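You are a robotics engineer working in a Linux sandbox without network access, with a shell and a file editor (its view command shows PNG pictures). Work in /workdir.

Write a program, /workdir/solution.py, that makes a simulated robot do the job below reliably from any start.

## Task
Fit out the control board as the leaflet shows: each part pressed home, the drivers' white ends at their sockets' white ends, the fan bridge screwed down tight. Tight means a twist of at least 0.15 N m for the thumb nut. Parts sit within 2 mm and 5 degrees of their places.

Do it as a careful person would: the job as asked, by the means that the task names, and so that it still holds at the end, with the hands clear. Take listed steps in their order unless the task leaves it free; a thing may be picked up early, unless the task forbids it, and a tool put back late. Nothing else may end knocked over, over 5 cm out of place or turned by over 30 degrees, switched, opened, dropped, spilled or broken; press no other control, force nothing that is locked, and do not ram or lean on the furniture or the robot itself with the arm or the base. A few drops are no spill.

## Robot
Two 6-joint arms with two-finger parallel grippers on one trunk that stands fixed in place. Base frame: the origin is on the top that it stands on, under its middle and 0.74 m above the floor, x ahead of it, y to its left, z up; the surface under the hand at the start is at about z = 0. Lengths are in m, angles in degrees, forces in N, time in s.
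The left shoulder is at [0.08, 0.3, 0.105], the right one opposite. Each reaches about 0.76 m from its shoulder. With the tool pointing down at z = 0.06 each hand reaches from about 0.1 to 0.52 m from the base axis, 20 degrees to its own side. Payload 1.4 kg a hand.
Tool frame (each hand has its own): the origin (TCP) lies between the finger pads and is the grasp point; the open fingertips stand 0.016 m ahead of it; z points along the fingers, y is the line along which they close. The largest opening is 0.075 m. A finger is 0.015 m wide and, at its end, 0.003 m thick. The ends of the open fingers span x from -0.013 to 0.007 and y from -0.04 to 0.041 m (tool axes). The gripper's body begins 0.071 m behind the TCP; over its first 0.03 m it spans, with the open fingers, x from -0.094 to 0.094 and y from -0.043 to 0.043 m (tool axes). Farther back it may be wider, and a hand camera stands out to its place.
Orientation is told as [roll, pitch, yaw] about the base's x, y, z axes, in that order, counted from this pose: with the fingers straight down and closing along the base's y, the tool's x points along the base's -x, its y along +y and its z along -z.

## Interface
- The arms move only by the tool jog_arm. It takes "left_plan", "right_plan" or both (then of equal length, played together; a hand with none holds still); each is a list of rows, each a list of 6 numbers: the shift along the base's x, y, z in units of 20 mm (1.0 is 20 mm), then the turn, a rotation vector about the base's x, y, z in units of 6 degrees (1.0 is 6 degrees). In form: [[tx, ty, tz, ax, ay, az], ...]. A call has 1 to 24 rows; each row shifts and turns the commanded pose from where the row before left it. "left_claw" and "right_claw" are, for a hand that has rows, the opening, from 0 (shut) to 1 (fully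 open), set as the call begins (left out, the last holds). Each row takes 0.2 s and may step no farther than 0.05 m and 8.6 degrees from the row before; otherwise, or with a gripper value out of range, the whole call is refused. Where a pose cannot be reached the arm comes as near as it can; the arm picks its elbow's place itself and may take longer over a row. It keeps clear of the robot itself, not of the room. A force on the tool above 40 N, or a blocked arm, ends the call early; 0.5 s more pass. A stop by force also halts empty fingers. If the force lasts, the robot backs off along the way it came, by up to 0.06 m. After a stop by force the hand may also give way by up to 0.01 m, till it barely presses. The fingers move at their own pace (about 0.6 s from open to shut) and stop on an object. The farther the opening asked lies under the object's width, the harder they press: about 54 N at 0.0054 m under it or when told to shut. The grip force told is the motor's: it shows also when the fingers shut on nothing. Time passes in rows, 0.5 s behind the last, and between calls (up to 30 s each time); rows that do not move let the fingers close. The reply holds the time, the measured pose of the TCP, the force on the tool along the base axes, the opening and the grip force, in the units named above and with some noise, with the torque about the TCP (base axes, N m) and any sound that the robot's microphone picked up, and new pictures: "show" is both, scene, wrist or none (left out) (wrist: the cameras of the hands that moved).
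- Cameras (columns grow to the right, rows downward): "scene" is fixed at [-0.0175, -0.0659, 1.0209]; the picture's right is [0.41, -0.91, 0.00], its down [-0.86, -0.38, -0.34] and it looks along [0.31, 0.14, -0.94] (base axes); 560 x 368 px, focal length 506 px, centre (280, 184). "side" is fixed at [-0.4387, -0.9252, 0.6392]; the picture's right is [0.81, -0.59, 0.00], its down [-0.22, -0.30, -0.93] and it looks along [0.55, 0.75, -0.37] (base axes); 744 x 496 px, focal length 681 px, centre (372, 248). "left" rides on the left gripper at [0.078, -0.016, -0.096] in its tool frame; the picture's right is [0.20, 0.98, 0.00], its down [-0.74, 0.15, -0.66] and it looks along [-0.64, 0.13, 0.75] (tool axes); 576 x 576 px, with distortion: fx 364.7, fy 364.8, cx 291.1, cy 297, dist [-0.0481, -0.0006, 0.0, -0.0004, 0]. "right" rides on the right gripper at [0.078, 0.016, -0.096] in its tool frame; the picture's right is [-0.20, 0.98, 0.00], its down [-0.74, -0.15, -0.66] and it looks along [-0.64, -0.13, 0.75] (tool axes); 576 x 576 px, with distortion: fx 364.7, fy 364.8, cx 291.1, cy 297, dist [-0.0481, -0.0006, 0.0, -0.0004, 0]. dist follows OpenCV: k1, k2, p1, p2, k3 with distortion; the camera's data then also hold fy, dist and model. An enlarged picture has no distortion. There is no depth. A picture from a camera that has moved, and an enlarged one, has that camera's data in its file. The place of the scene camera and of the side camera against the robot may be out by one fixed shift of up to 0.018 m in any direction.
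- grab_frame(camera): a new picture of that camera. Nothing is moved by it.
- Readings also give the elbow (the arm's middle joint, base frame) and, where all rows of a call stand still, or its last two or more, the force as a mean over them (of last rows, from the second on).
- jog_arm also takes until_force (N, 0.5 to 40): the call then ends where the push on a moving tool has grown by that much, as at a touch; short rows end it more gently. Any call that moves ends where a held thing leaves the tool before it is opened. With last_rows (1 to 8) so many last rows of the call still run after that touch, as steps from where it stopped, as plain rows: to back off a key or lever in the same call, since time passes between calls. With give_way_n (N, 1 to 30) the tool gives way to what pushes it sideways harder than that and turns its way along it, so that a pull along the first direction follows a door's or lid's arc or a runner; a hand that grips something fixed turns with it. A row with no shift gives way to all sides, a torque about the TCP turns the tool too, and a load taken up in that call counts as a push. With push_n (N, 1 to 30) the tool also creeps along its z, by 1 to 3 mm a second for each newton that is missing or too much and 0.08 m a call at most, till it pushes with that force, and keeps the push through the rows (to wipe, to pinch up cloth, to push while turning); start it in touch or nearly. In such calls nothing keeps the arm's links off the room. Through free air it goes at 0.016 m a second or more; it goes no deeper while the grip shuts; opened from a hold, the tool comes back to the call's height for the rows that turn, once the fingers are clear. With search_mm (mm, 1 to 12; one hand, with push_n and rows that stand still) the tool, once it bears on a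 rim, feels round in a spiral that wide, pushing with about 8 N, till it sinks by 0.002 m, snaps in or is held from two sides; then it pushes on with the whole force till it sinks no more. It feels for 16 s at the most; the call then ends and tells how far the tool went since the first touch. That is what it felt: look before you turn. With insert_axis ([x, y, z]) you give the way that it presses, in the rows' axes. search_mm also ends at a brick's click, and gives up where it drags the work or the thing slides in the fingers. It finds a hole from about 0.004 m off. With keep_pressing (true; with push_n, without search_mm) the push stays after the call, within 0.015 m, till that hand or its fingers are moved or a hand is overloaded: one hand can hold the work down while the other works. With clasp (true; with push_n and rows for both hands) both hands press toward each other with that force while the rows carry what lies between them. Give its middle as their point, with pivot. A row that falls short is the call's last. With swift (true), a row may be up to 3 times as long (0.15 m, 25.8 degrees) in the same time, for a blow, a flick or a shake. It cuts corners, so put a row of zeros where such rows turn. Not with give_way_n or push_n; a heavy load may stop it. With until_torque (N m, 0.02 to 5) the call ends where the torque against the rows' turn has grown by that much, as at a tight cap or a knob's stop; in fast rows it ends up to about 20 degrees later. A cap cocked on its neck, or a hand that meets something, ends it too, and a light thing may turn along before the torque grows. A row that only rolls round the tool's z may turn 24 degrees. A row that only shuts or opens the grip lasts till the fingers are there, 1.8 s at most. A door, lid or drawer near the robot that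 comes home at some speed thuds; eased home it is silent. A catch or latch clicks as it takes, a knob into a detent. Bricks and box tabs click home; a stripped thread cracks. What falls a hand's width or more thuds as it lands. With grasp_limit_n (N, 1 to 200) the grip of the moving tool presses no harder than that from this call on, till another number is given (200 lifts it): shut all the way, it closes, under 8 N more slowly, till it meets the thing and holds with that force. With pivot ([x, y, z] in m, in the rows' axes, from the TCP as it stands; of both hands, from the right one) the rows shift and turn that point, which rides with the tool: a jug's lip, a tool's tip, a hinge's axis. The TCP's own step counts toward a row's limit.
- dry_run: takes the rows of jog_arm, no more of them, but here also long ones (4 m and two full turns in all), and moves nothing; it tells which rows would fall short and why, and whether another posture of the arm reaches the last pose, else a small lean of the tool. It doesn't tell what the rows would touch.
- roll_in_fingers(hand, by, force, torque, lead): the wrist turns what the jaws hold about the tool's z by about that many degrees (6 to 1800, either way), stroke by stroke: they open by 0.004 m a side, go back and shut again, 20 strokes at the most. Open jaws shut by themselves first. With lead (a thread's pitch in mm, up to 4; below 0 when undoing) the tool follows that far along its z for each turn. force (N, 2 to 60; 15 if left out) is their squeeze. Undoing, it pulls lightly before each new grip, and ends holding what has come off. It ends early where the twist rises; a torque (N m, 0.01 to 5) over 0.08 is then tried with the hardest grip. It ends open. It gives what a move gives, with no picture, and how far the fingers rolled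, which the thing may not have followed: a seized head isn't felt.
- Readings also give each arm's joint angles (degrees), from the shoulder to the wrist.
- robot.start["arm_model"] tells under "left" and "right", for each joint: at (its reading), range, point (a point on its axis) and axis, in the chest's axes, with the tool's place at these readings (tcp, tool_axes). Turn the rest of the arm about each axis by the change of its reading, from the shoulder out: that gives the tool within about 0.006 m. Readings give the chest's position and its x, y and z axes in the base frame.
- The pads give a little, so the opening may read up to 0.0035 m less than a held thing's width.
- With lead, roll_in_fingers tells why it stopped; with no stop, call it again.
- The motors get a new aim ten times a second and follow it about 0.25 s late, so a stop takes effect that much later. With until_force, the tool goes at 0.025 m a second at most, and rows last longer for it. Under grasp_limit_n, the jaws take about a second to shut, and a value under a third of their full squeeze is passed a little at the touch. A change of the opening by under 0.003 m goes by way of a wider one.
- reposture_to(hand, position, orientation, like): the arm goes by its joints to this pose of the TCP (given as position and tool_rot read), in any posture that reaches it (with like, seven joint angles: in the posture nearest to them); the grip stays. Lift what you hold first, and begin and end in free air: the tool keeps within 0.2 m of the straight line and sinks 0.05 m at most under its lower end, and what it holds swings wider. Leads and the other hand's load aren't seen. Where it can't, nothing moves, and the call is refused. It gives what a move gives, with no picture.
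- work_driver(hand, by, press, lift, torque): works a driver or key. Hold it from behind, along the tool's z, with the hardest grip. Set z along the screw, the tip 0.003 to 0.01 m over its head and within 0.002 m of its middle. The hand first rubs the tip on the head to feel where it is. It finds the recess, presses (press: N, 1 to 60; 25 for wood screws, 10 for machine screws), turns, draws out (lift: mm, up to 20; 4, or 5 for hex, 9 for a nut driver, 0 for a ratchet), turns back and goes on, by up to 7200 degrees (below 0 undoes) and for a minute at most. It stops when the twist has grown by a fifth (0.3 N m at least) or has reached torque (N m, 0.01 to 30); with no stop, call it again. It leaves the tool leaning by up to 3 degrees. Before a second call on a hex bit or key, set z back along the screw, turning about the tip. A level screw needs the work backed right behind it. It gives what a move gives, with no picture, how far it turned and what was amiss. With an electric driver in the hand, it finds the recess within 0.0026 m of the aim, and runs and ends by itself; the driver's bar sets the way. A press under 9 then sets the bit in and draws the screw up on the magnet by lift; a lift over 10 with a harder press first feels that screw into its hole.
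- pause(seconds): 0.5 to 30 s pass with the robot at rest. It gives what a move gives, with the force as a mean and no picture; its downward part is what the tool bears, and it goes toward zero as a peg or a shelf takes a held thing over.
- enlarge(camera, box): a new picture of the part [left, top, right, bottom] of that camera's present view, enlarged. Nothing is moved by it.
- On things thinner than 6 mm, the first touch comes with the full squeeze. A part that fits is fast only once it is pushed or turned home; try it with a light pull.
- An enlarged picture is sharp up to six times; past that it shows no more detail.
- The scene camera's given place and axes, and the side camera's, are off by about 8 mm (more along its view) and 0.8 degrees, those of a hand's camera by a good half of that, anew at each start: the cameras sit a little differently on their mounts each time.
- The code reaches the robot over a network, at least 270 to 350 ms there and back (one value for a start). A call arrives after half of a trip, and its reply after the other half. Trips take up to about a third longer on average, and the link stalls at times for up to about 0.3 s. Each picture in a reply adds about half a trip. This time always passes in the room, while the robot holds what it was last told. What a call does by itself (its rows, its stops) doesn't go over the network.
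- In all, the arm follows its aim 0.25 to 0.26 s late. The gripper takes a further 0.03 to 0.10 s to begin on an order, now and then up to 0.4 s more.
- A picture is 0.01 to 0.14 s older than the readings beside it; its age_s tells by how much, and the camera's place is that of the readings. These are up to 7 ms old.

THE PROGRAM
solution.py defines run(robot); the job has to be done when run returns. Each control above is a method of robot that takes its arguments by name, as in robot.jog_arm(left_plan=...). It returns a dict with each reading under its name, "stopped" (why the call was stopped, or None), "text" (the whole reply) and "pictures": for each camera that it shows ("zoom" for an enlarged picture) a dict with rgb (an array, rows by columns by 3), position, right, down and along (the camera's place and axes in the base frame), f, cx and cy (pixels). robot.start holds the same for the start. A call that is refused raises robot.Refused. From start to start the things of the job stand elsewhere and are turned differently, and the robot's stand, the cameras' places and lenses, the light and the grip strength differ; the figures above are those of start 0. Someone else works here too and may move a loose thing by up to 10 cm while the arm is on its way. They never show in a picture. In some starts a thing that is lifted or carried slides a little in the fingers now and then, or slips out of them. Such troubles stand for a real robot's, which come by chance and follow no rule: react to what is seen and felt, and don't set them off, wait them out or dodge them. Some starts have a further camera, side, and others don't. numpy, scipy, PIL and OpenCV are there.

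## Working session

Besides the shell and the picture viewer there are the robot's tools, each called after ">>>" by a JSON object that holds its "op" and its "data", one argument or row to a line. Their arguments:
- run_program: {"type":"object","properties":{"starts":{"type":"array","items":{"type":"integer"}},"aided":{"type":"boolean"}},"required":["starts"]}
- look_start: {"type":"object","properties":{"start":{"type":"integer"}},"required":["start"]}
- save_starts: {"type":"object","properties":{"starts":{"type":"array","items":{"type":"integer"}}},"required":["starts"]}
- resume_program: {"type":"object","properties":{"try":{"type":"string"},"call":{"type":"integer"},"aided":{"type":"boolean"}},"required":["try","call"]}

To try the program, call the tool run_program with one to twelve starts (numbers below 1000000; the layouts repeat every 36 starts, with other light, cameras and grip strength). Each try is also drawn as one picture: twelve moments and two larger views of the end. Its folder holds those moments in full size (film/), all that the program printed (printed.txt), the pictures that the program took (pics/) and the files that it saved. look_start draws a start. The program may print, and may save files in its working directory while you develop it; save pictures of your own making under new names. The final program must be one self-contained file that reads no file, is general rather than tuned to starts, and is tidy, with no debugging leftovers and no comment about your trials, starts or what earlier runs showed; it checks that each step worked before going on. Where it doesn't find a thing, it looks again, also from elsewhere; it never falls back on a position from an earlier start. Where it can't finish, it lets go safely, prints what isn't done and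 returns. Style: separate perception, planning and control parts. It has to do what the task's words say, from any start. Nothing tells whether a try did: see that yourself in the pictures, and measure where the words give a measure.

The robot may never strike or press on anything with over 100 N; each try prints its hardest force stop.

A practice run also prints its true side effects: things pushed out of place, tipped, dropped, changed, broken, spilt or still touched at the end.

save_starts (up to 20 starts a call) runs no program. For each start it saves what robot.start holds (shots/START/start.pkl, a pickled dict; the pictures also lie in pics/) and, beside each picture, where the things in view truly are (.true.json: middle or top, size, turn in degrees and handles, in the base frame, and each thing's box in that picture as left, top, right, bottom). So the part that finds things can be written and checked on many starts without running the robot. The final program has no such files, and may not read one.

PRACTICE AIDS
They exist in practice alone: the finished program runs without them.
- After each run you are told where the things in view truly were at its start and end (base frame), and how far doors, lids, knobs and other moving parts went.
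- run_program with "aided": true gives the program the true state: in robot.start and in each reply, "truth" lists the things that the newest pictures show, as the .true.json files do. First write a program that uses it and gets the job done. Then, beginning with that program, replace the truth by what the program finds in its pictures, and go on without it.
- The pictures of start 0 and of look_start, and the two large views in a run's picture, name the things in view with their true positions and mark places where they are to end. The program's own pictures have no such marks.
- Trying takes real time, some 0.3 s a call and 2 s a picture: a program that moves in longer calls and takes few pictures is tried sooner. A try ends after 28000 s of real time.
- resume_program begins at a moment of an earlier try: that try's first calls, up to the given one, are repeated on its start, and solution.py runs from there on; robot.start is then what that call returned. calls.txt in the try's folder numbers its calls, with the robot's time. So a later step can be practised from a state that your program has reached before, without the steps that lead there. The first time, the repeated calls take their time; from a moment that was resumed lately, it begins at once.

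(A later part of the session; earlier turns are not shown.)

```bash
cd /workdir; for s in 18 32 24; do echo == $s; sed -n '/> fit/,$p' runs/020_start$s/debug.txt | grep -v "board #\|measure_load\|refit #" | cut -c1-165 | head -48; done
```

```text
== 18
  81  225  > fit driver FEED gold driver [393.4 -61.6  24.1]
  81  225   > advance gold driver@[363.  62.  17.] up[-0. -0.  1.] [393.4 -61.6  24.1]
  84  235    identify #25 gold driver@[364.  63.  18.] up[-0. -0.  1.] ev 273 lead 79 sup 0.74 low 6.6
  84  235    plan gold driver@[364.  63.  18.] up[-0. -0.  1.]  -> Move(11.6 R w15+11 lean -30>-30 final up[0. 0. 1.] org[ 9.5 -0.  18.1])  (cpu 9)
  84  235    > pick gold driver@[364.  63.  18.] up[-0. -0.  1.] Move(11.6 R w15+11 lean -30>-30 final up[0. 0. 1.] org[ 9.5 -0.  18.1])
  95  273      lower 32.51 -> None z 33.6 F[-1.7 -0.7  1.5] gap 26.1 
  95  273     reach_round gold driver@[364.  63.  18.] up[-0. -0.  1.] Move(11.6 R w15+11 lean -30>-30 final up[0. 0. 1.] org[ 9.5 -0.  18.1]) -> right err [-0.8  0.
  97  277     loose [360.9  67.1  14. ] [-2.9  3.8  1.9  3.2 -2.1 15. ] lag 37 F[ 1.6 -4.9 -1.9] gap 13.5 [-0.44, 0.32, -0.22]
  98  280     loose [358.8  68.8  13.4] [ -5.    5.6   1.3   0.6  -1.  -11.5] lag 41 F[ 6.2 -3.1 -1.3] gap 12.9 [-0.21, 0.08, 0.23]
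  99  282     loose [356.6  71.   14.6] [-7.2  7.7  2.5  2.7 -2.1 14.5] lag 44 F[ 0.  -7.8 -4.7] gap 13.0 [-0.41, 0.31, -0.22]
 100  284     loose [356.6  71.9  13.8] [ -7.2   8.6   1.7   0.5  -1.1 -11.6] lag 45 F[ 5.8 -2.9 -0.3] gap 13.0 [-0.42, -0.06, 0.2]
 101  287     loose [353.7  74.2  14.9] [-10.1  10.9   2.8   2.7  -1.8  14.9] lag 47 F[ 4.  -4.8 -2.6] gap 13.0 [-0.36, 0.19, -0.21]
 102  289     loose [353.8  76.   14.1] [-10.   12.7   2.    1.   -1.  -11.4] lag 49 F[ 4.8 -7.1 -2.9] gap 13.0 [-0.4, 0.13, 0.21]
 103  291     loose [350.6  78.1  15.1] [-13.2  14.8   3.    3.   -1.9  15.4] lag 51 F[ -3.6 -11.3  -5.2] gap 13.0 [-0.32, 0.2, -0.25]
 104  294     loose [350.6  80.8  14.8] [-13.3  17.5   2.7   1.7  -0.9 -11.1] lag 52 F[ 2.6 -8.2 -2.9] gap 13.0 [-0.34, 0.2, 0.19]
 105  296     loose [347.9  83.2  15.8] [-15.9  19.9   3.7   3.4  -2.2  16. ] lag 54 F[ 5.3 -6.1 -1.9] gap 13.3 [-0.16, 0.1, -0.12]
 106  299     loose [345.9  86.6  15.1] [-17.9  23.3   3.    1.7  -0.6 -10.7] lag 56 F[ 3.5 -6.7 -3. ] gap 12.7 [-0.2, 0.11, 0.09]
 111  308    SETBACK in pick gold driver@[364.  63.  18.] up[-0. -0.  1.] Move(11.6 R w15+11 lean -30>-30 final up[0. 0. 1.] org[ 9.5 -0.  18.1]) : the gold driver i
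 111  308   PRINT driver FEED: the gold driver is caught; trying again
 111  308   > recover 
 113  312   > advance gold driver@[349.  84.  20.] up[-0. -0.  1.] [393.4 -61.6  24.1]
 117  321    identify #29 gold driver@[355.  76.  18.] up[-0. -0.  1.] ev 327 lead 112 sup 0.80 low 6.2
 120  331    identify #31 gold driver@[355.  76.  18.] up[-0. -0.  1.] ev 712 lead 178 sup 0.80 low 6.2
 120  331    plan gold driver@[355.  76.  18.] up[-0. -0.  1.]  -> Move(4.9 R w15+11 lean -45>-45 final up[0. 0. 1.] org[10.9  0.  18.4])  (cpu 8)
 120  331    > pick gold driver@[355.  76.  18.] up[-0. -0.  1.] Move(4.9 R w15+11 lean -45>-45 final up[0. 0. 1.] org[10.9  0.  18.4])
 132  376      lower 32.88 -> None z 37.5 F[-0.3 -0.1  2.6] gap 26.6 
 132  376     reach_round gold driver@[355.  76.  18.] up[-0. -0.  1.] Move(4.9 R w15+11 lean -45>-45 final up[0. 0. 1.] org[10.9  0.  18.4]) -> right err [ 0.6  1.2
 134  380     loose [351.   79.   13.9] [-4.1  3.1  1.9  4.5 -2.7 15.5] lag 36 F[-4.  -8.  -3.3] gap 12.9 [-0.3, 0.25, -0.06]
 135  383     loose [351.8  81.4  12.9] [ -3.3   5.5   0.8   1.5  -0.7 -12.7] lag 39 F[ 8.4 -2.6  0.7] gap 12.9 [-0.26, -0.1, 0.15]
 136  385     loose [347.   83.9  14.4] [-8.1  8.   2.3  4.1 -3.1 16. ] lag 38 F[-2.7 -8.2 -3.5] gap 12.7 [-0.15, 0.17, -0.06]
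 137  388     loose [350.   85.3  12.7] [ -5.1   9.4   0.7   1.5  -1.1 -12.7] lag 44 F[ 7.3 -3.8 -0.9] gap 12.7 [-0.18, 0.09, 0.11]
 138  390     loose [344.   88.1  14. ] [-11.1  12.2   2.    4.1  -3.1  16.4] lag 42 F[ -7.6 -13.2  -3.7] gap 12.7 [-0.14, 0.01, -0.02]
 143  400    SETBACK in pick gold driver@[355.  76.  18.] up[-0. -0.  1.] Move(4.9 R w15+11 lean -45>-45 final up[0. 0. 1.] org[10.9  0.  18.4]) : the gold driver is
 143  400   PRINT driver FEED: the gold driver is caught; trying again
 143  400   > recover 
 145  404   > advance gold driver@[349.  87.  18.] up[ 0.1 -0.   1. ] [393.4 -61.6  24.1]
 150  416    identify #35 gold driver@[356.  99.   8.] up[-1. -0. -0.] ev 313 lead 156 sup 0.82 low -0.2
 153  425    identify #37 gold driver@[356.  99.   7.] up[-1. -0. -0.] ev 643 lead 222 sup 0.81 low -0.2
 153  425    plan gold driver@[356.  99.   8.] up[-1. -0. -0.]  -> Move(18.9 L w20+11 lean -38>-35 [155.  -2.] up[-1.  0.  0.] org[-1.7  0.  17.6])  (cpu 5)
 153  425    > pick gold driver@[356.  99.   8.] up[-1. -0. -0.] Move(18.9 L w20+11 lean -38>-35 [155.  -2.] up[-1.  0.  0.] org[-1.7  0.  17.6])
 167  470      lower 20.86 -> None z 21.2 F[-0.1 -0.6  1.2] gap 31.5 
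 167  470     reach_round gold driver@[356.  99.   8.] up[-1. -0. -0.] Move(18.9 L w20+11 lean -38>-35 [155.  -2.] up[-1.  0.  0.] org[-1.7  0.  17.6]) -> left err [
 168  471      [jog_arm] left hand out of reach, approached as far as the arm can: row 1 (row 1: joint 6 at its end (1 is at the shoulder); short by 0.003 m and 2.0 
 168  471     SETBACK in jog ([  22.84   26.     99.85   65.52   52.67 -115.45] [  22.84   26.     99.85   65.52   52.67 -115.45] [  22.84   26.     99.85   65.52   
 171  475    pick -> left F[ 0.8  0.4 -0.7] gap 19.9 
 171  475    > set_down left [154.8  -1.9   7.6]
 180  491     lower 20.39 -> None z 21.9 F[-1.7  2.6  3.3] gap 19.9 
 182  495   advance -> False  
== 32
  73  202  > fit driver FEED gold driver [374.4 -59.9  24.1]
  73  202   > advance gold driver@[351.  58.  17.] up[-0. -0.  1.] [374.4 -59.9  24.1]
  77  219    identify #22 gold driver@[351.  57.  18.] up[ 0. -0.  1.] ev 321 lead 43 sup 0.89 low 6.2
  77  219    plan gold driver@[351.  57.  18.] up[ 0. -0.  1.]  -> Move(4.4 R w20+11 lean 0>0 final up[0. 0. 1.] org[ 0.  0. 21.])  (cpu 11)
  77  219    > pick gold driver@[351.  57.  18.] up[ 0. -0.  1.] Move(4.4 R w20+11 lean 0>0 final up[0. 0. 1.] org[ 0.  0. 21.])
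  89  259      lower 32.66 -> None z 33.1 F[-0.5 -0.9  1.3] gap 31.6 
  89  259     reach_round gold driver@[351.  57.  18.] up[ 0. -0.  1.] Move(4.4 R w20+11 lean 0>0 final up[0. 0. 1.] org[ 0.  0. 21.]) -> right err [ 0.7 -0.4  0.5 -
  91  263     loose [348.6  61.   11.4] [-2.   3.6 -0.3  0.7  0.6 14.8] lag 36 F[ 0.1 -8.1 -0.7] gap 18.9 [0.1, -0.26, -0.36]
  92  266     loose [347.8  61.9  12.5] [ -2.8   4.5   0.8  -0.3   0.6 -11.8] lag 39 F[ 5.  -3.3 -0.7] gap 18.6 [-0.09, 0.05, 0.29]
  93  268     loose [347.3  63.7  12. ] [-3.3  6.3  0.3  0.2  0.4 14.7] lag 42 F[ 5.3 -4.1  0. ] gap 18.6 [-0.13, 0.03, -0.33]
  94  270     loose [345.9  65.4  12.6] [ -4.7   8.    0.9  -0.3   0.5 -11.2] lag 44 F[ 2.7 -8.2 -1.2] gap 18.6 [-0.18, 0.1, 0.31]
  95  273     loose [344.8  66.9  12.1] [-5.7  9.6  0.4  0.2  0.5 14.8] lag 46 F[ 4.8 -5.2 -1.6] gap 18.6 [-0.21, 0.04, -0.24]
  96  275     loose [343.   68.5  12.8] [ -7.6  11.2   1.1  -0.7   0.7 -10.7] lag 48 F[ -0.7 -14.7  -5.8] gap 18.6 [-0.04, -0.04, 0.32]
  97  277     loose [341.6  69.9  12. ] [-9.  12.5  0.3  0.2  0.7 15.3] lag 50 F[  0.9 -10.1  -3. ] gap 18.6 [-0.21, 0.05, -0.29]
  98  280     loose [340.2  72.5  12.9] [-10.4  15.1   1.2  -0.4   0.8 -10.7] lag 51 F[ -0.2 -12.3  -4.5] gap 18.6 [-0.27, 0.05, 0.24]
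  99  282     loose [338.9  74.6  12.5] [-11.7  17.2   0.8   0.4   0.3  14.3] lag 54 F[ 7.  -1.1 -0.9] gap 18.6 [-0.2, -0.07, -0.42]
 100  285     loose [339.1  75.3  13.4] [-11.4  17.9   1.7  -0.6   0.7 -10.6] lag 57 F[ 8.7 -0.8 -0.6] gap 18.6 [-0.23, 0.24, 0.29]
 101  287     loose [338.8  76.5  12.3] [-11.8  19.2   0.7   0.3   0.5  13.7] lag 59 F[ 7.3 -4.3 -1.8] gap 18.6 [-0.12, 0.04, -0.45]
 102  289     loose [339.6  77.5  13.2] [-11.   20.1   1.6  -0.7   0.8 -10.6] lag 61 F[10.  -0.7  1.7] gap 18.6 [-0.12, 0.24, 0.29]
 103  292     loose [339.1  78.4  12.7] [-11.4  21.    1.    0.2   0.5  14. ] lag 64 F[ 5.6 -7.6 -2.2] gap 18.6 [-0.09, 0.0, -0.5]
 104  294     loose [339.9  79.6  13.6] [-10.7  22.2   1.9  -0.4   0.7 -10.9] lag 66 F[ 6.1 -8.7 -3.2] gap 18.6 [-0.13, 0.24, 0.2]
 105  296     loose [339.2  80.6  12.8] [-11.3  23.2   1.1   0.3   0.5  14.2] lag 68 F[ 6.2 -7.4 -2.4] gap 18.6 [-0.06, 0.08, -0.36]
 106  299     loose [340.5  81.8  13.3] [-10.1  24.4   1.6  -0.3   0.7 -10.1] lag 70 F[  3.6 -13.8  -4.6] gap 18.6 [-0.13, 0.28, 0.27]
 107  301     loose [339.9  82.4  12.8] [-10.7  25.    1.2   0.3   0.6  14.7] lag 72 F[ 7.6 -6.4 -1.4] gap 18.6 [-0.05, 0.01, -0.35]
 108  304     loose [341.4  84.3  13.5] [ -9.1  26.9   1.9  -0.2   0.6 -10.7] lag 74 F[ 4.8 -9.9 -3.6] gap 18.6 [-0.25, 0.04, 0.21]
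 109  306     loose [340.2  84.9  13.2] [-10.4  27.5   1.5   0.3   0.7  14.7] lag 77 F[11.9 -1.5 -1.1] gap 18.6 [-0.08, 0.0, -0.28]
 110  308     loose [342.1  87.5  13.5] [ -8.5  30.1   1.8  -0.2   0.6 -10.8] lag 78 F[ 6.5 -8.3 -2. ] gap 18.6 [-0.31, -0.06, 0.15]
 111  310     loose [340.3  87.2  12.5] [-10.2  29.8   0.9  -0.1   0.9  15.2] lag 82 F[ 7.3 -9.4 -2.3] gap 18.6 [0.0, 0.08, -0.21]
 112  313     loose [343.4  90.4  13.3] [ -7.2  33.    1.7   0.    0.3 -10.5] lag 82 F[  4.8 -14.2  -4.4] gap 18.6 [-0.24, -0.12, 0.15]
 117  322      [jog_arm] stopped in row 3 (right hand): the force on the tool passed its limit at 40 N (the readings are from after the stop); the commanded pose is 
 117  322     SETBACK in jog ([ 57.42  61.66  31.29  86.91  86.77 -76.33] [ 57.42  62.47  28.55  86.92  86.77 -76.33] [ 57.42  63.37  25.81  86.92  86.77 -76.33]) No
 117  322   PRINT driver FEED: the right arm stopped early: stopped in row 3 (right hand): the force on the tool passed its limit at 40 N (the readings are from afte
 117  322   > recover 
 119  325     [jog_arm] stopped in row 4 (right hand): the force on the tool passed its limit at 40 N (the readings are from after the stop); the commanded pose is n
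 119  325    SETBACK in jog ([ 57.36  63.03  28.59  86.1   87.12 -72.62] [ 57.36  63.97  25.73  86.08  87.12 -72.62] [ 57.36  65.03  22.87  86.08  87.12 -72.62]) Non
 121  329   > advance gold driver@[346.  85.  18.] up[ 0.  -0.1  1. ] [374.4 -59.9  24.1]
 127  342    identify #26 gold driver@[349. 101.  10.] up[ 0.2  0.3 -0.9] ev -15 lead 2 sup 0.24 low -4.1
 127  342   SETBACK in advance gold driver@[346.  85.  18.] up[ 0.  -0.1  1. ] [374.4 -59.9  24.1] : the gold driver is not where it was
 127  342   PRINT driver FEED: the gold driver is not where it was; trying again
 127  342   > recover 
 129  352   > survey [346.19  85.48  18.02] (gold driver)
 131  356    chart #27 [287. 241. 271.]
 132  356    identify #28 gold driver@[340. 111.   9.] up[ 1. -0. -0.] ev 354 lead 121 sup 0.84 low 0.9
 132  356   survey -> None missing [] fixtures ['board', 'pad', 'stand'] 
 132  356   > advance gold driver@[340. 111.   8.] up[ 1. -0. -0.] [374.4 -59.9  24.1]
 135  365    identify #30 gold driver@[341. 109.   8.] up[ 1. -0. -0.] ev 373 lead 135 sup 0.86 low -0.2
 135  365    plan gold driver@[341. 109.   8.] up[ 1. -0. -0.]  -> Move(16.4 L w20+11 lean -3>0 [194. 184.] up[1. 0. 0.] org[-2.5  0.  12. ])  (cpu 6)
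 135  365    > pick gold driver@[341. 109.   8.] up[ 1. -0. -0.] Move(16.4 L w20+11 lean -3>0 [194. 184.] up[1. 0. 0.] org[-2.5  0.  12. ])
== 24
 122  336  > fit driver FEED gold driver [370.3 -63.   24.1]
 122  336   > advance gold driver@[284.  23.  17.] up[-0. -0.  1.] [370.3 -63.   24.1]
 125  343    identify #43 gold driver@[283.  23.  18.] up[0. 0. 1.] ev 430 lead 162 sup 0.87 low 6.2
 125  343    plan gold driver@[283.  23.  18.] up[0. 0. 1.]  -> Move(2.1 R w15+11 lean 0>0 final up[0. 0. 1.] org[ 0.   0.  23.5])  (cpu 11)
 125  343    > pick gold driver@[283.  23.  18.] up[0. 0. 1.] Move(2.1 R w15+11 lean 0>0 final up[0. 0. 1.] org[ 0.   0.  23.5])
 134  377      lower 36.25 -> None z 34.7 F[-2.5 -3.9  0. ] gap 26.1 
 134  377     reach_round gold driver@[283.  23.  18.] up[0. 0. 1.] Move(2.1 R w15+11 lean 0>0 final up[0. 0. 1.] org[ 0.   0.  23.5]) -> right err [-0.6 -0.6 -1.6 -
 136  380     loose [279.3  23.   12.2] [-3.8  0.2 -0.5  0.6  0.5 12.3] lag 39 F[ 6.2 -2.3  1.4] gap 13.9 [0.08, -0.2, -0.24]
 137  383     loose [274.8  27.3  12.6] [ -8.3   4.5  -0.1   0.7   0.5 -15.9] lag 42 F[8.8 1.4 2.6] gap 13.9 [-0.06, -0.17, 0.05]
 142  392    SETBACK in pick gold driver@[283.  23.  18.] up[0. 0. 1.] Move(2.1 R w15+11 lean 0>0 final up[0. 0. 1.] org[ 0.   0.  23.5]) : the gold driver is caught
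 142  392   PRINT driver FEED: the gold driver is caught; trying again
 142  392   > recover 
 144  395   > advance gold driver@[278.  26.  20.] up[-0. -0.  1.] [370.3 -63.   24.1]
 148  404    identify #47 gold driver@[279.  26.  18.] up[ 0. -0.  1.] ev 398 lead 140 sup 0.82 low 6.0
 148  404    plan gold driver@[279.  26.  18.] up[ 0. -0.  1.]  -> Move(2.1 R w15+11 lean -10>-10 final up[0. 0. 1.] org[ 1.2 -0.  23.4])  (cpu 10)
 148  404    > pick gold driver@[279.  26.  18.] up[ 0. -0.  1.] Move(2.1 R w15+11 lean -10>-10 final up[0. 0. 1.] org[ 1.2 -0.  23.4])
 158  440      lower 35.57 -> None z 33.5 F[-1.9 -2.8  0.5] gap 26.1 
 158  440     reach_round gold driver@[279.  26.  18.] up[ 0. -0.  1.] Move(2.1 R w15+11 lean -10>-10 final up[0. 0. 1.] org[ 1.2 -0.  23.4]) -> right err [ 0.1 -0.6
 160  443     loose [275.8  27.4  12.2] [-2.9  0.9 -0.2  0.5  0.8 13.5] lag 40 F[ 7.3 -0.7  3.9] gap 13.9 [-0.05, -0.34, -0.24]
 163  447    pick -> right F[-2.1 -4.9 -2.4] gap 13.9 
 163  447    > insert right [370.3 -63.   24.1]
 177  471     line_up right [370.3 -63.   24.1] -> None part-seat [ 0.4  0.2 11.1  0.1 -0.6 -0.8] F[ 0.   0.2 -0.5] gap 13.9 q3 85 
 181  478     lower 49.01 -> None part-seat [-0.5  0.2  5.  -0.4  0.3 -0.8] F[ 0.2 -0.9  2.8] gap 13.9 
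 182  479     push 10 [369.85 -62.82  29.08] -> False part-seat [-0.9  0.2  3.3 -0.6  0.5 -0.7] F[ 1.2 -0.1  7.8] gap 13.9 
 183  481     push 16 [369.45 -62.83  27.41] -> False part-seat [-1.4  0.3  1.  -0.7  0.6 -0.7] F[-0.5 -1.7 12.7] gap 13.9 
 184  483       [jog_arm] heard: snap
 184  483     push 22 [368.94 -62.66  25.14] -> True part-seat [-1.3  0.  -3.7 -0.9  0.8 -0.8] F[ 1.1  1.1 19.3] gap 13.9 
 185  484    insert -> True  
 188  488     seat #58 sup 0.81
 188  488    check_seat right gold driver@[370. -63.  29.] up[ 0. -0.  1.] [370.3 -63.   24.1] -> [-0.17  0.08 -0.19 -0.32 -0.54 -0.66]  
 188  488   advance -> True  
 188  488  fit -> True  
 188  488  > recover 
 191  497  PRINT Not done: driver X, driver Y, driver Z, 15 A fuse, 10 A fuse, relay, BED plug, HEAD plug, fan bridge, left nut, right nut
 191  497  END wall 618 cpu 125
```

```bash
cd /workdir && sed -n '/> fit/,/> fit 15/p' runs/020_start12/debug.txt | grep -v "board #\|lower " | cut -c1-200 | head -120
```

```text
  77  229  > fit driver X blue driver [377.6  25.9  24.1]
  77  229   > advance blue driver@[164.  86.  17.] up[0. 0. 1.] [377.6  25.9  24.1]
  79  234    identify #20 blue driver@[163.  87.  17.] up[-0. -0.  1.] ev 362 lead 90 sup 0.82 low 5.3
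  79  234    plan blue driver@[163.  87.  17.] up[-0. -0.  1.]  -> Move(1.4 R w15+11 lean -15>-15 final up[0. 0. 1.] org[ 1.8 -0.  20.3])  (cpu 8)
  79  234    > pick blue driver@[163.  87.  17.] up[-0. -0.  1.] Move(1.4 R w15+11 lean -15>-15 final up[0. 0. 1.] org[ 1.8 -0.  20.3])
  84  262      refit #21 [ 0.4 -0.7  0.1 -0.1 -0.   0.1] sup 0.84
  90  273     reach_round blue driver@[163.  87.  17.] up[-0. -0.  1.] Move(1.4 R w15+11 lean -15>-15 final up[0. 0. 1.] org[ 1.8 -0.  20.3]) -> right err [-0.2 -0.5 -0.4 -0.1  0.1 -0.1] 
  93  276     measure_load #22 [ 0.2  0.5 -0.  -0.1 -0.2  0.1] sup 0.83
  93  276    pick -> right F[-1.4 -2.8 -1.8] gap 13.9 
  93  276    > insert right [377.6  25.9  24.1]
  94  282      DROP blue driver@[163.  87.  17.] up[-0. -0.  1.] [256.  53.  74.]
  96  285     SETBACK in move right [45.56 39.03 63.91 66.55 98.33 47.58] None : dropped
  96  285   PRINT driver X: dropped; trying again
  96  285   > recover 
  97  286   > survey [255.84  53.06  73.66] (blue driver)
 100  295    chart #23 [177.  47. 304.]
 101  295    identify #24 blue driver@[267.   3.   7.] up[-1.  -0.  -0.1] ev 419 lead 136 sup 0.89 low -0.9
 101  295   survey -> None missing [] fixtures ['board', 'pad', 'stand'] 
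 101  295   > advance blue driver@[267.   3.   8.] up[-1.  -0.  -0.1] [377.6  25.9  24.1]
 104  302    identify #26 blue driver@[267.   4.   8.] up[-1. -0. -0.] ev 371 lead 130 sup 0.91 low -0.2
 104  302    plan blue driver@[267.   4.   8.] up[-1. -0. -0.]  -> Move(25.4 L w20+11 lean -3>0 [240. -60.] up[-1.  0.  0.] org[-4.5  0.  12. ])  (cpu 13)
 104  302    > pick blue driver@[267.   4.   8.] up[-1. -0. -0.] Move(25.4 L w20+11 lean -3>0 [240. -60.] up[-1.  0.  0.] org[-4.5  0.  12. ])
 107  323      refit #28 [ 0.2 -0.  -0.4 -0.3  0.  -0.2] sup 0.87
 113  335     reach_round blue driver@[267.   4.   8.] up[-1. -0. -0.] Move(25.4 L w20+11 lean -3>0 [240. -60.] up[-1.  0.  0.] org[-4.5  0.  12. ]) -> left err [-0.3 -0.   0.4 -0.4  0.2  0. ] 
 116  338     measure_load #29 [-0.7 -0.8 -0.1  1.8  0.2 -1.1] sup 0.79
 116  338    pick -> left F[-0.8 -0.1 -0.8] gap 19.6 
 116  338    > set_down left [240.5 -60.    7.6]
 118  341     measure_load #30 [ 0.1 -0.  -0.1 -0.  -0.1  0. ] sup 0.79
 125  354   advance -> False  
 125  354   > advance blue driver@[235. -59.   8.] up[-1. -0.  0.] [377.6  25.9  24.1]
 128  362    identify #31 blue driver@[235. -59.   8.] up[-1. -0. -0.] ev 460 lead 195 sup 0.84 low -0.1
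 128  362    plan blue driver@[235. -59.   8.] up[-1. -0. -0.]  -> Move(25.4 L w20+11 lean -3>0 [240. -60.] up[-1.  0.  0.] org[-4.5  0.  12. ])  (cpu 9)
 128  362    > pick blue driver@[235. -59.   8.] up[-1. -0. -0.] Move(25.4 L w20+11 lean -3>0 [240. -60.] up[-1.  0.  0.] org[-4.5  0.  12. ])
 131  384      refit #32 [-0.4 -0.2 -0.  -0.4  0.2 -0.1] sup 0.87
 136  393     reach_round blue driver@[235. -59.   8.] up[-1. -0. -0.] Move(25.4 L w20+11 lean -3>0 [240. -60.] up[-1.  0.  0.] org[-4.5  0.  12. ]) -> left err [-0.7  0.6 -1.7  0.2  0.2 -0.1] 
 139  397     measure_load #33 [-0.8 -0.2 -0.1 -0.1 -0.  -0.2] sup 0.80
 139  397    pick -> left F[-0.5  0.4  0.6] gap 19.6 
 139  397    > set_down left [240.5 -60.    7.6]
 141  399     measure_load #34 [-0.  0.  0.  0. -0. -0.] sup 0.79
 149  413   advance -> False  
 149  413   > advance blue driver@[234. -60.   8.] up[-1. -0.  0.] [377.6  25.9  24.1]
 152  421    identify #35 blue driver@[235. -59.   8.] up[-1. -0. -0.] ev 457 lead 191 sup 0.84 low -0.0
 152  421    plan blue driver@[235. -59.   8.] up[-1. -0. -0.]  -> Move(25.4 L w20+11 lean -3>0 [240. -60.] up[-1.  0.  0.] org[-4.5  0.  12. ])  (cpu 8)
 152  421    > pick blue driver@[235. -59.   8.] up[-1. -0. -0.] Move(25.4 L w20+11 lean -3>0 [240. -60.] up[-1.  0.  0.] org[-4.5  0.  12. ])
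 155  442      refit #36 [-0.5 -0.3  0.1 -0.5  0.3 -0.1] sup 0.87
 159  449     reach_round blue driver@[235. -59.   8.] up[-1. -0. -0.] Move(25.4 L w20+11 lean -3>0 [240. -60.] up[-1.  0.  0.] org[-4.5  0.  12. ]) -> left err [-0.3 -0.  -0.8  0.1  0.  -0.2] 
 162  453     measure_load #37 [-0.4 -0.9 -0.2 -0.2 -0.1 -0.1] sup 0.81
 162  453    pick -> left F[-0.2  1.2 -2.3] gap 19.5 
 162  453    > set_down left [240.5 -60.    7.6]
 164  455     measure_load #38 [-0.  0.  0.  0. -0. -0.] sup 0.80
 171  468   advance -> False  
 171  468   > advance blue driver@[235. -59.   8.] up[-1.  0. -0.] [377.6  25.9  24.1]
 174  476    identify #39 blue driver@[237. -59.   7.] up[-1. -0. -0.] ev 452 lead 187 sup 0.83 low -0.2
 174  476    plan blue driver@[237. -59.   8.] up[-1. -0. -0.]  -> Move(25.4 L w20+11 lean -3>0 [240. -60.] up[-1.  0.  0.] org[-4.5  0.  12. ])  (cpu 10)
 174  476    > pick blue driver@[237. -59.   8.] up[-1. -0. -0.] Move(25.4 L w20+11 lean -3>0 [240. -60.] up[-1.  0.  0.] org[-4.5  0.  12. ])
 177  499      refit #40 [-1.6  0.2  0.1 -0.4  0.3 -0. ] sup 0.86
 183  510     reach_round blue driver@[237. -59.   8.] up[-1. -0. -0.] Move(25.4 L w20+11 lean -3>0 [240. -60.] up[-1.  0.  0.] org[-4.5  0.  12. ]) -> left err [-0.1 -0.6 -0.5 -0.3 -0.3  0.6] 
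 186  514     measure_load #41 [-0.8 -1.   0.1 -0.2 -0.1 -0.3] sup 0.81
 186  514    pick -> left F[-2.3  3.8 -1. ] gap 19.6 
 186  514    > set_down left [240.5 -60.    7.6]
 188  516     measure_load #42 [-0.  0.  0. -0.  0. -0.] sup 0.80
 195  529   advance -> False  
 195  529   > advance blue driver@[235. -59.   8.] up[-1. -0.  0.] [377.6  25.9  24.1]
 198  538    identify #43 blue driver@[235. -59.   7.] up[-1. -0. -0.] ev 461 lead 192 sup 0.84 low -0.2
 198  538    plan blue driver@[235. -59.   8.] up[-1. -0. -0.]  -> Move(25.4 L w20+11 lean -3>0 [240. -60.] up[-1.  0.  0.] org[-4.5  0.  12. ])  (cpu 9)
 198  538    > pick blue driver@[235. -59.   8.] up[-1. -0. -0.] Move(25.4 L w20+11 lean -3>0 [240. -60.] up[-1.  0.  0.] org[-4.5  0.  12. ])
 201  559      refit #44 [-0.5 -0.4 -0.  -0.5  0.3 -0.1] sup 0.87
 205  567     reach_round blue driver@[235. -59.   8.] up[-1. -0. -0.] Move(25.4 L w20+11 lean -3>0 [240. -60.] up[-1.  0.  0.] org[-4.5  0.  12. ]) -> left err [ 0.2 -0.3 -0.2 -0.1 -0.3 -0.1] 
 208  571     measure_load #45 [-0.8 -1.1 -0.1 -0.2 -0.1 -0.2] sup 0.81
 208  571    pick -> left F[-1.1  1.2 -0.4] gap 19.6 
 208  571    > set_down left [240.5 -60.    7.6]
 210  573     measure_load #46 [-0.  0.  0. -0.  0. -0.] sup 0.81
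 217  586   advance -> False  
 217  586   > advance blue driver@[235. -60.   8.] up[-1.  0. -0.] [377.6  25.9  24.1]
 220  594    identify #47 blue driver@[236. -60.   8.] up[-1. -0. -0.] ev 456 lead 192 sup 0.83 low -0.1
 220  594    plan blue driver@[236. -60.   8.] up[-1. -0. -0.]  -> Move(25.4 L w20+11 lean -3>0 [240. -60.] up[-1.  0.  0.] org[-4.5  0.  12. ])  (cpu 13)
 220  594    > pick blue driver@[236. -60.   8.] up[-1. -0. -0.] Move(25.4 L w20+11 lean -3>0 [240. -60.] up[-1.  0.  0.] org[-4.5  0.  12. ])
 223  621      refit #48 [-1.4  0.3  0.1 -0.5  0.2  0.1] sup 0.86
 227  628     reach_round blue driver@[236. -60.   8.] up[-1. -0. -0.] Move(25.4 L w20+11 lean -3>0 [240. -60.] up[-1.  0.  0.] org[-4.5  0.  12. ]) -> left err [-0.3  0.8 -0.7  0.  -0.1 -0. ] 
 230  632     measure_load #49 [-0.9  0.2 -0.1 -0.1  0.  -0.5] sup 0.81
 230  632    pick -> left F[-2.4  3.9 -1.8] gap 19.5 
 230  632    > set_down left [240.5 -60.    7.6]
 232  634     measure_load #50 [-0.  0.  0. -0.  0. -0.] sup 0.81
 239  647   advance -> False  
 239  647   > advance blue driver@[234. -59.   8.] up[-1. -0.  0.] [377.6  25.9  24.1]
 242  656    identify #51 blue driver@[235. -58.   8.] up[-1. -0. -0.] ev 449 lead 184 sup 0.83 low -0.1
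 242  656    plan blue driver@[235. -58.   8.] up[-1. -0. -0.]  -> Move(25.4 L w20+11 lean -3>0 [240. -60.] up[-1.  0.  0.] org[-4.5  0.  12. ])  (cpu 12)
 242  656    > pick blue driver@[235. -58.   8.] up[-1. -0. -0.] Move(25.4 L w20+11 lean -3>0 [240. -60.] up[-1.  0.  0.] org[-4.5  0.  12. ])
 245  681      refit #52 [-1.1 -0.2  0.1 -0.5  0.3 -0. ] sup 0.87
 249  688     reach_round blue driver@[235. -58.   8.] up[-1. -0. -0.] Move(25.4 L w20+11 lean -3>0 [240. -60.] up[-1.  0.  0.] org[-4.5  0.  12. ]) -> left err [ 0.6  0.7  0.4 -0.1 -0.2 -0. ] 
 252  692     measure_load #53 [-0.6  0.3  0.1 -0.   0.1 -0.6] sup 0.81
 252  692    pick -> left F[0.2 1.2 0.2] gap 19.5 
 252  692    > set_down left [240.5 -60.    7.6]
 254  695     measure_load #54 [ 0.  0.  0. -0.  0. -0.] sup 0.81
 261  708   advance -> False  
 261  708   > advance blue driver@[235. -59.   8.] up[-1. -0.  0.] [377.6  25.9  24.1]
 264  716    identify #55 blue driver@[235. -59.   8.] up[-1. -0. -0.] ev 454 lead 192 sup 0.84 low -0.0
 264  716    plan blue driver@[235. -59.   8.] up[-1. -0. -0.]  -> Move(25.4 L w20+11 lean -3>0 [240. -60.] up[-1.  0.  0.] org[-4.5  0.  12. ])  (cpu 11)
 264  716    > pick blue driver@[235. -59.   8.] up[-1. -0. -0.] Move(25.4 L w20+11 lean -3>0 [240. -60.] up[-1.  0.  0.] org[-4.5  0.  12. ])
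 267  740      refit #56 [-0.5 -0.6  0.1 -0.5  0.3 -0.2] sup 0.87
 272  750     reach_round blue driver@[235. -59.   8.] up[-1. -0. -0.] Move(25.4 L w20+11 lean -3>0 [240. -60.] up[-1.  0.  0.] org[-4.5  0.  12. ]) -> left err [-0.3  0.6 -2.3  0.1  0.6  0.2] 
 275  753     measure_load #57 [-1.2 -0.2 -0.1 -0.2 -0.1 -0.9] sup 0.80
 275  753    pick -> left F[ 0.2  0.8 -0.4] gap 19.6 
 275  753    > set_down left [240.5 -60.    7.6]
 277  756     measure_load #58 [-0.   0.   0.  -0.1 -0.  -0. ] sup 0.80
 284  769   advance -> False  
 284  769   > advance blue driver@[234. -58.   8.] up[-1. -0.  0.] [377.6  25.9  24.1]
 287  777    identify #59 blue driver@[235. -58.   8.] up[-1. -0. -0.] ev 457 lead 190 sup 0.83 low -0.2
 287  777    plan blue driver@[235. -58.   8.] up[-1. -0. -0.]  -> Move(25.4 L w20+11 lean -3>0 [240. -60.] up[-1.  0.  0.] org[-4.5  0.  12. ])  (cpu 11)
 287  777    > pick blue driver@[235. -58.   8.] up[-1. -0. -0.] Move(25.4 L w20+11 lean -3>0 [240. -60.] up[-1.  0.  0.] org[-4.5  0.  12. ])
 290  801      refit #60 [-0.1 -0.2 -0.1 -0.5  0.2 -0. ] sup 0.87
 296  811     reach_round blue driver@[235. -58.   8.] up[-1. -0. -0.] Move(25.4 L w20+11 lean -3>0 [240. -60.] up[-1.  0.  0.] org[-4.5  0.  12. ]) -> left err [ 0.1 -0.2 -0.9 -0.4 -0.1  0.1] 
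 299  815     measure_load #61 [-0.1 -1.  -0.4  1.6 -0.  -0.3] sup 0.79
 299  815    pick -> left F[-1.   2.2 -1. ] gap 19.6 
 299  815    > set_down left [240.5 -60.    7.6]
 301  817     measure_load #62 [-0.  -0.   0.   0.1  0.   0. ] sup 0.78
 307  829   advance -> False  
 307  829   > advance blue driver@[235. -59.   8.] up[-1. -0. -0.] [377.6  25.9  24.1]
 310  837    identify #63 blue driver@[236. -58.   8.] up[-1. -0. -0.] ev 447 lead 190 sup 0.83 low -0.1
 310  837    plan blue driver@[236. -58.   8.] up[-1. -0. -0.]  -> Move(25.4 L w20+11 lean -3>0 [240. -60.] up[-1.  0.  0.] org[-4.5  0.  12. ])  (cpu 11)
```

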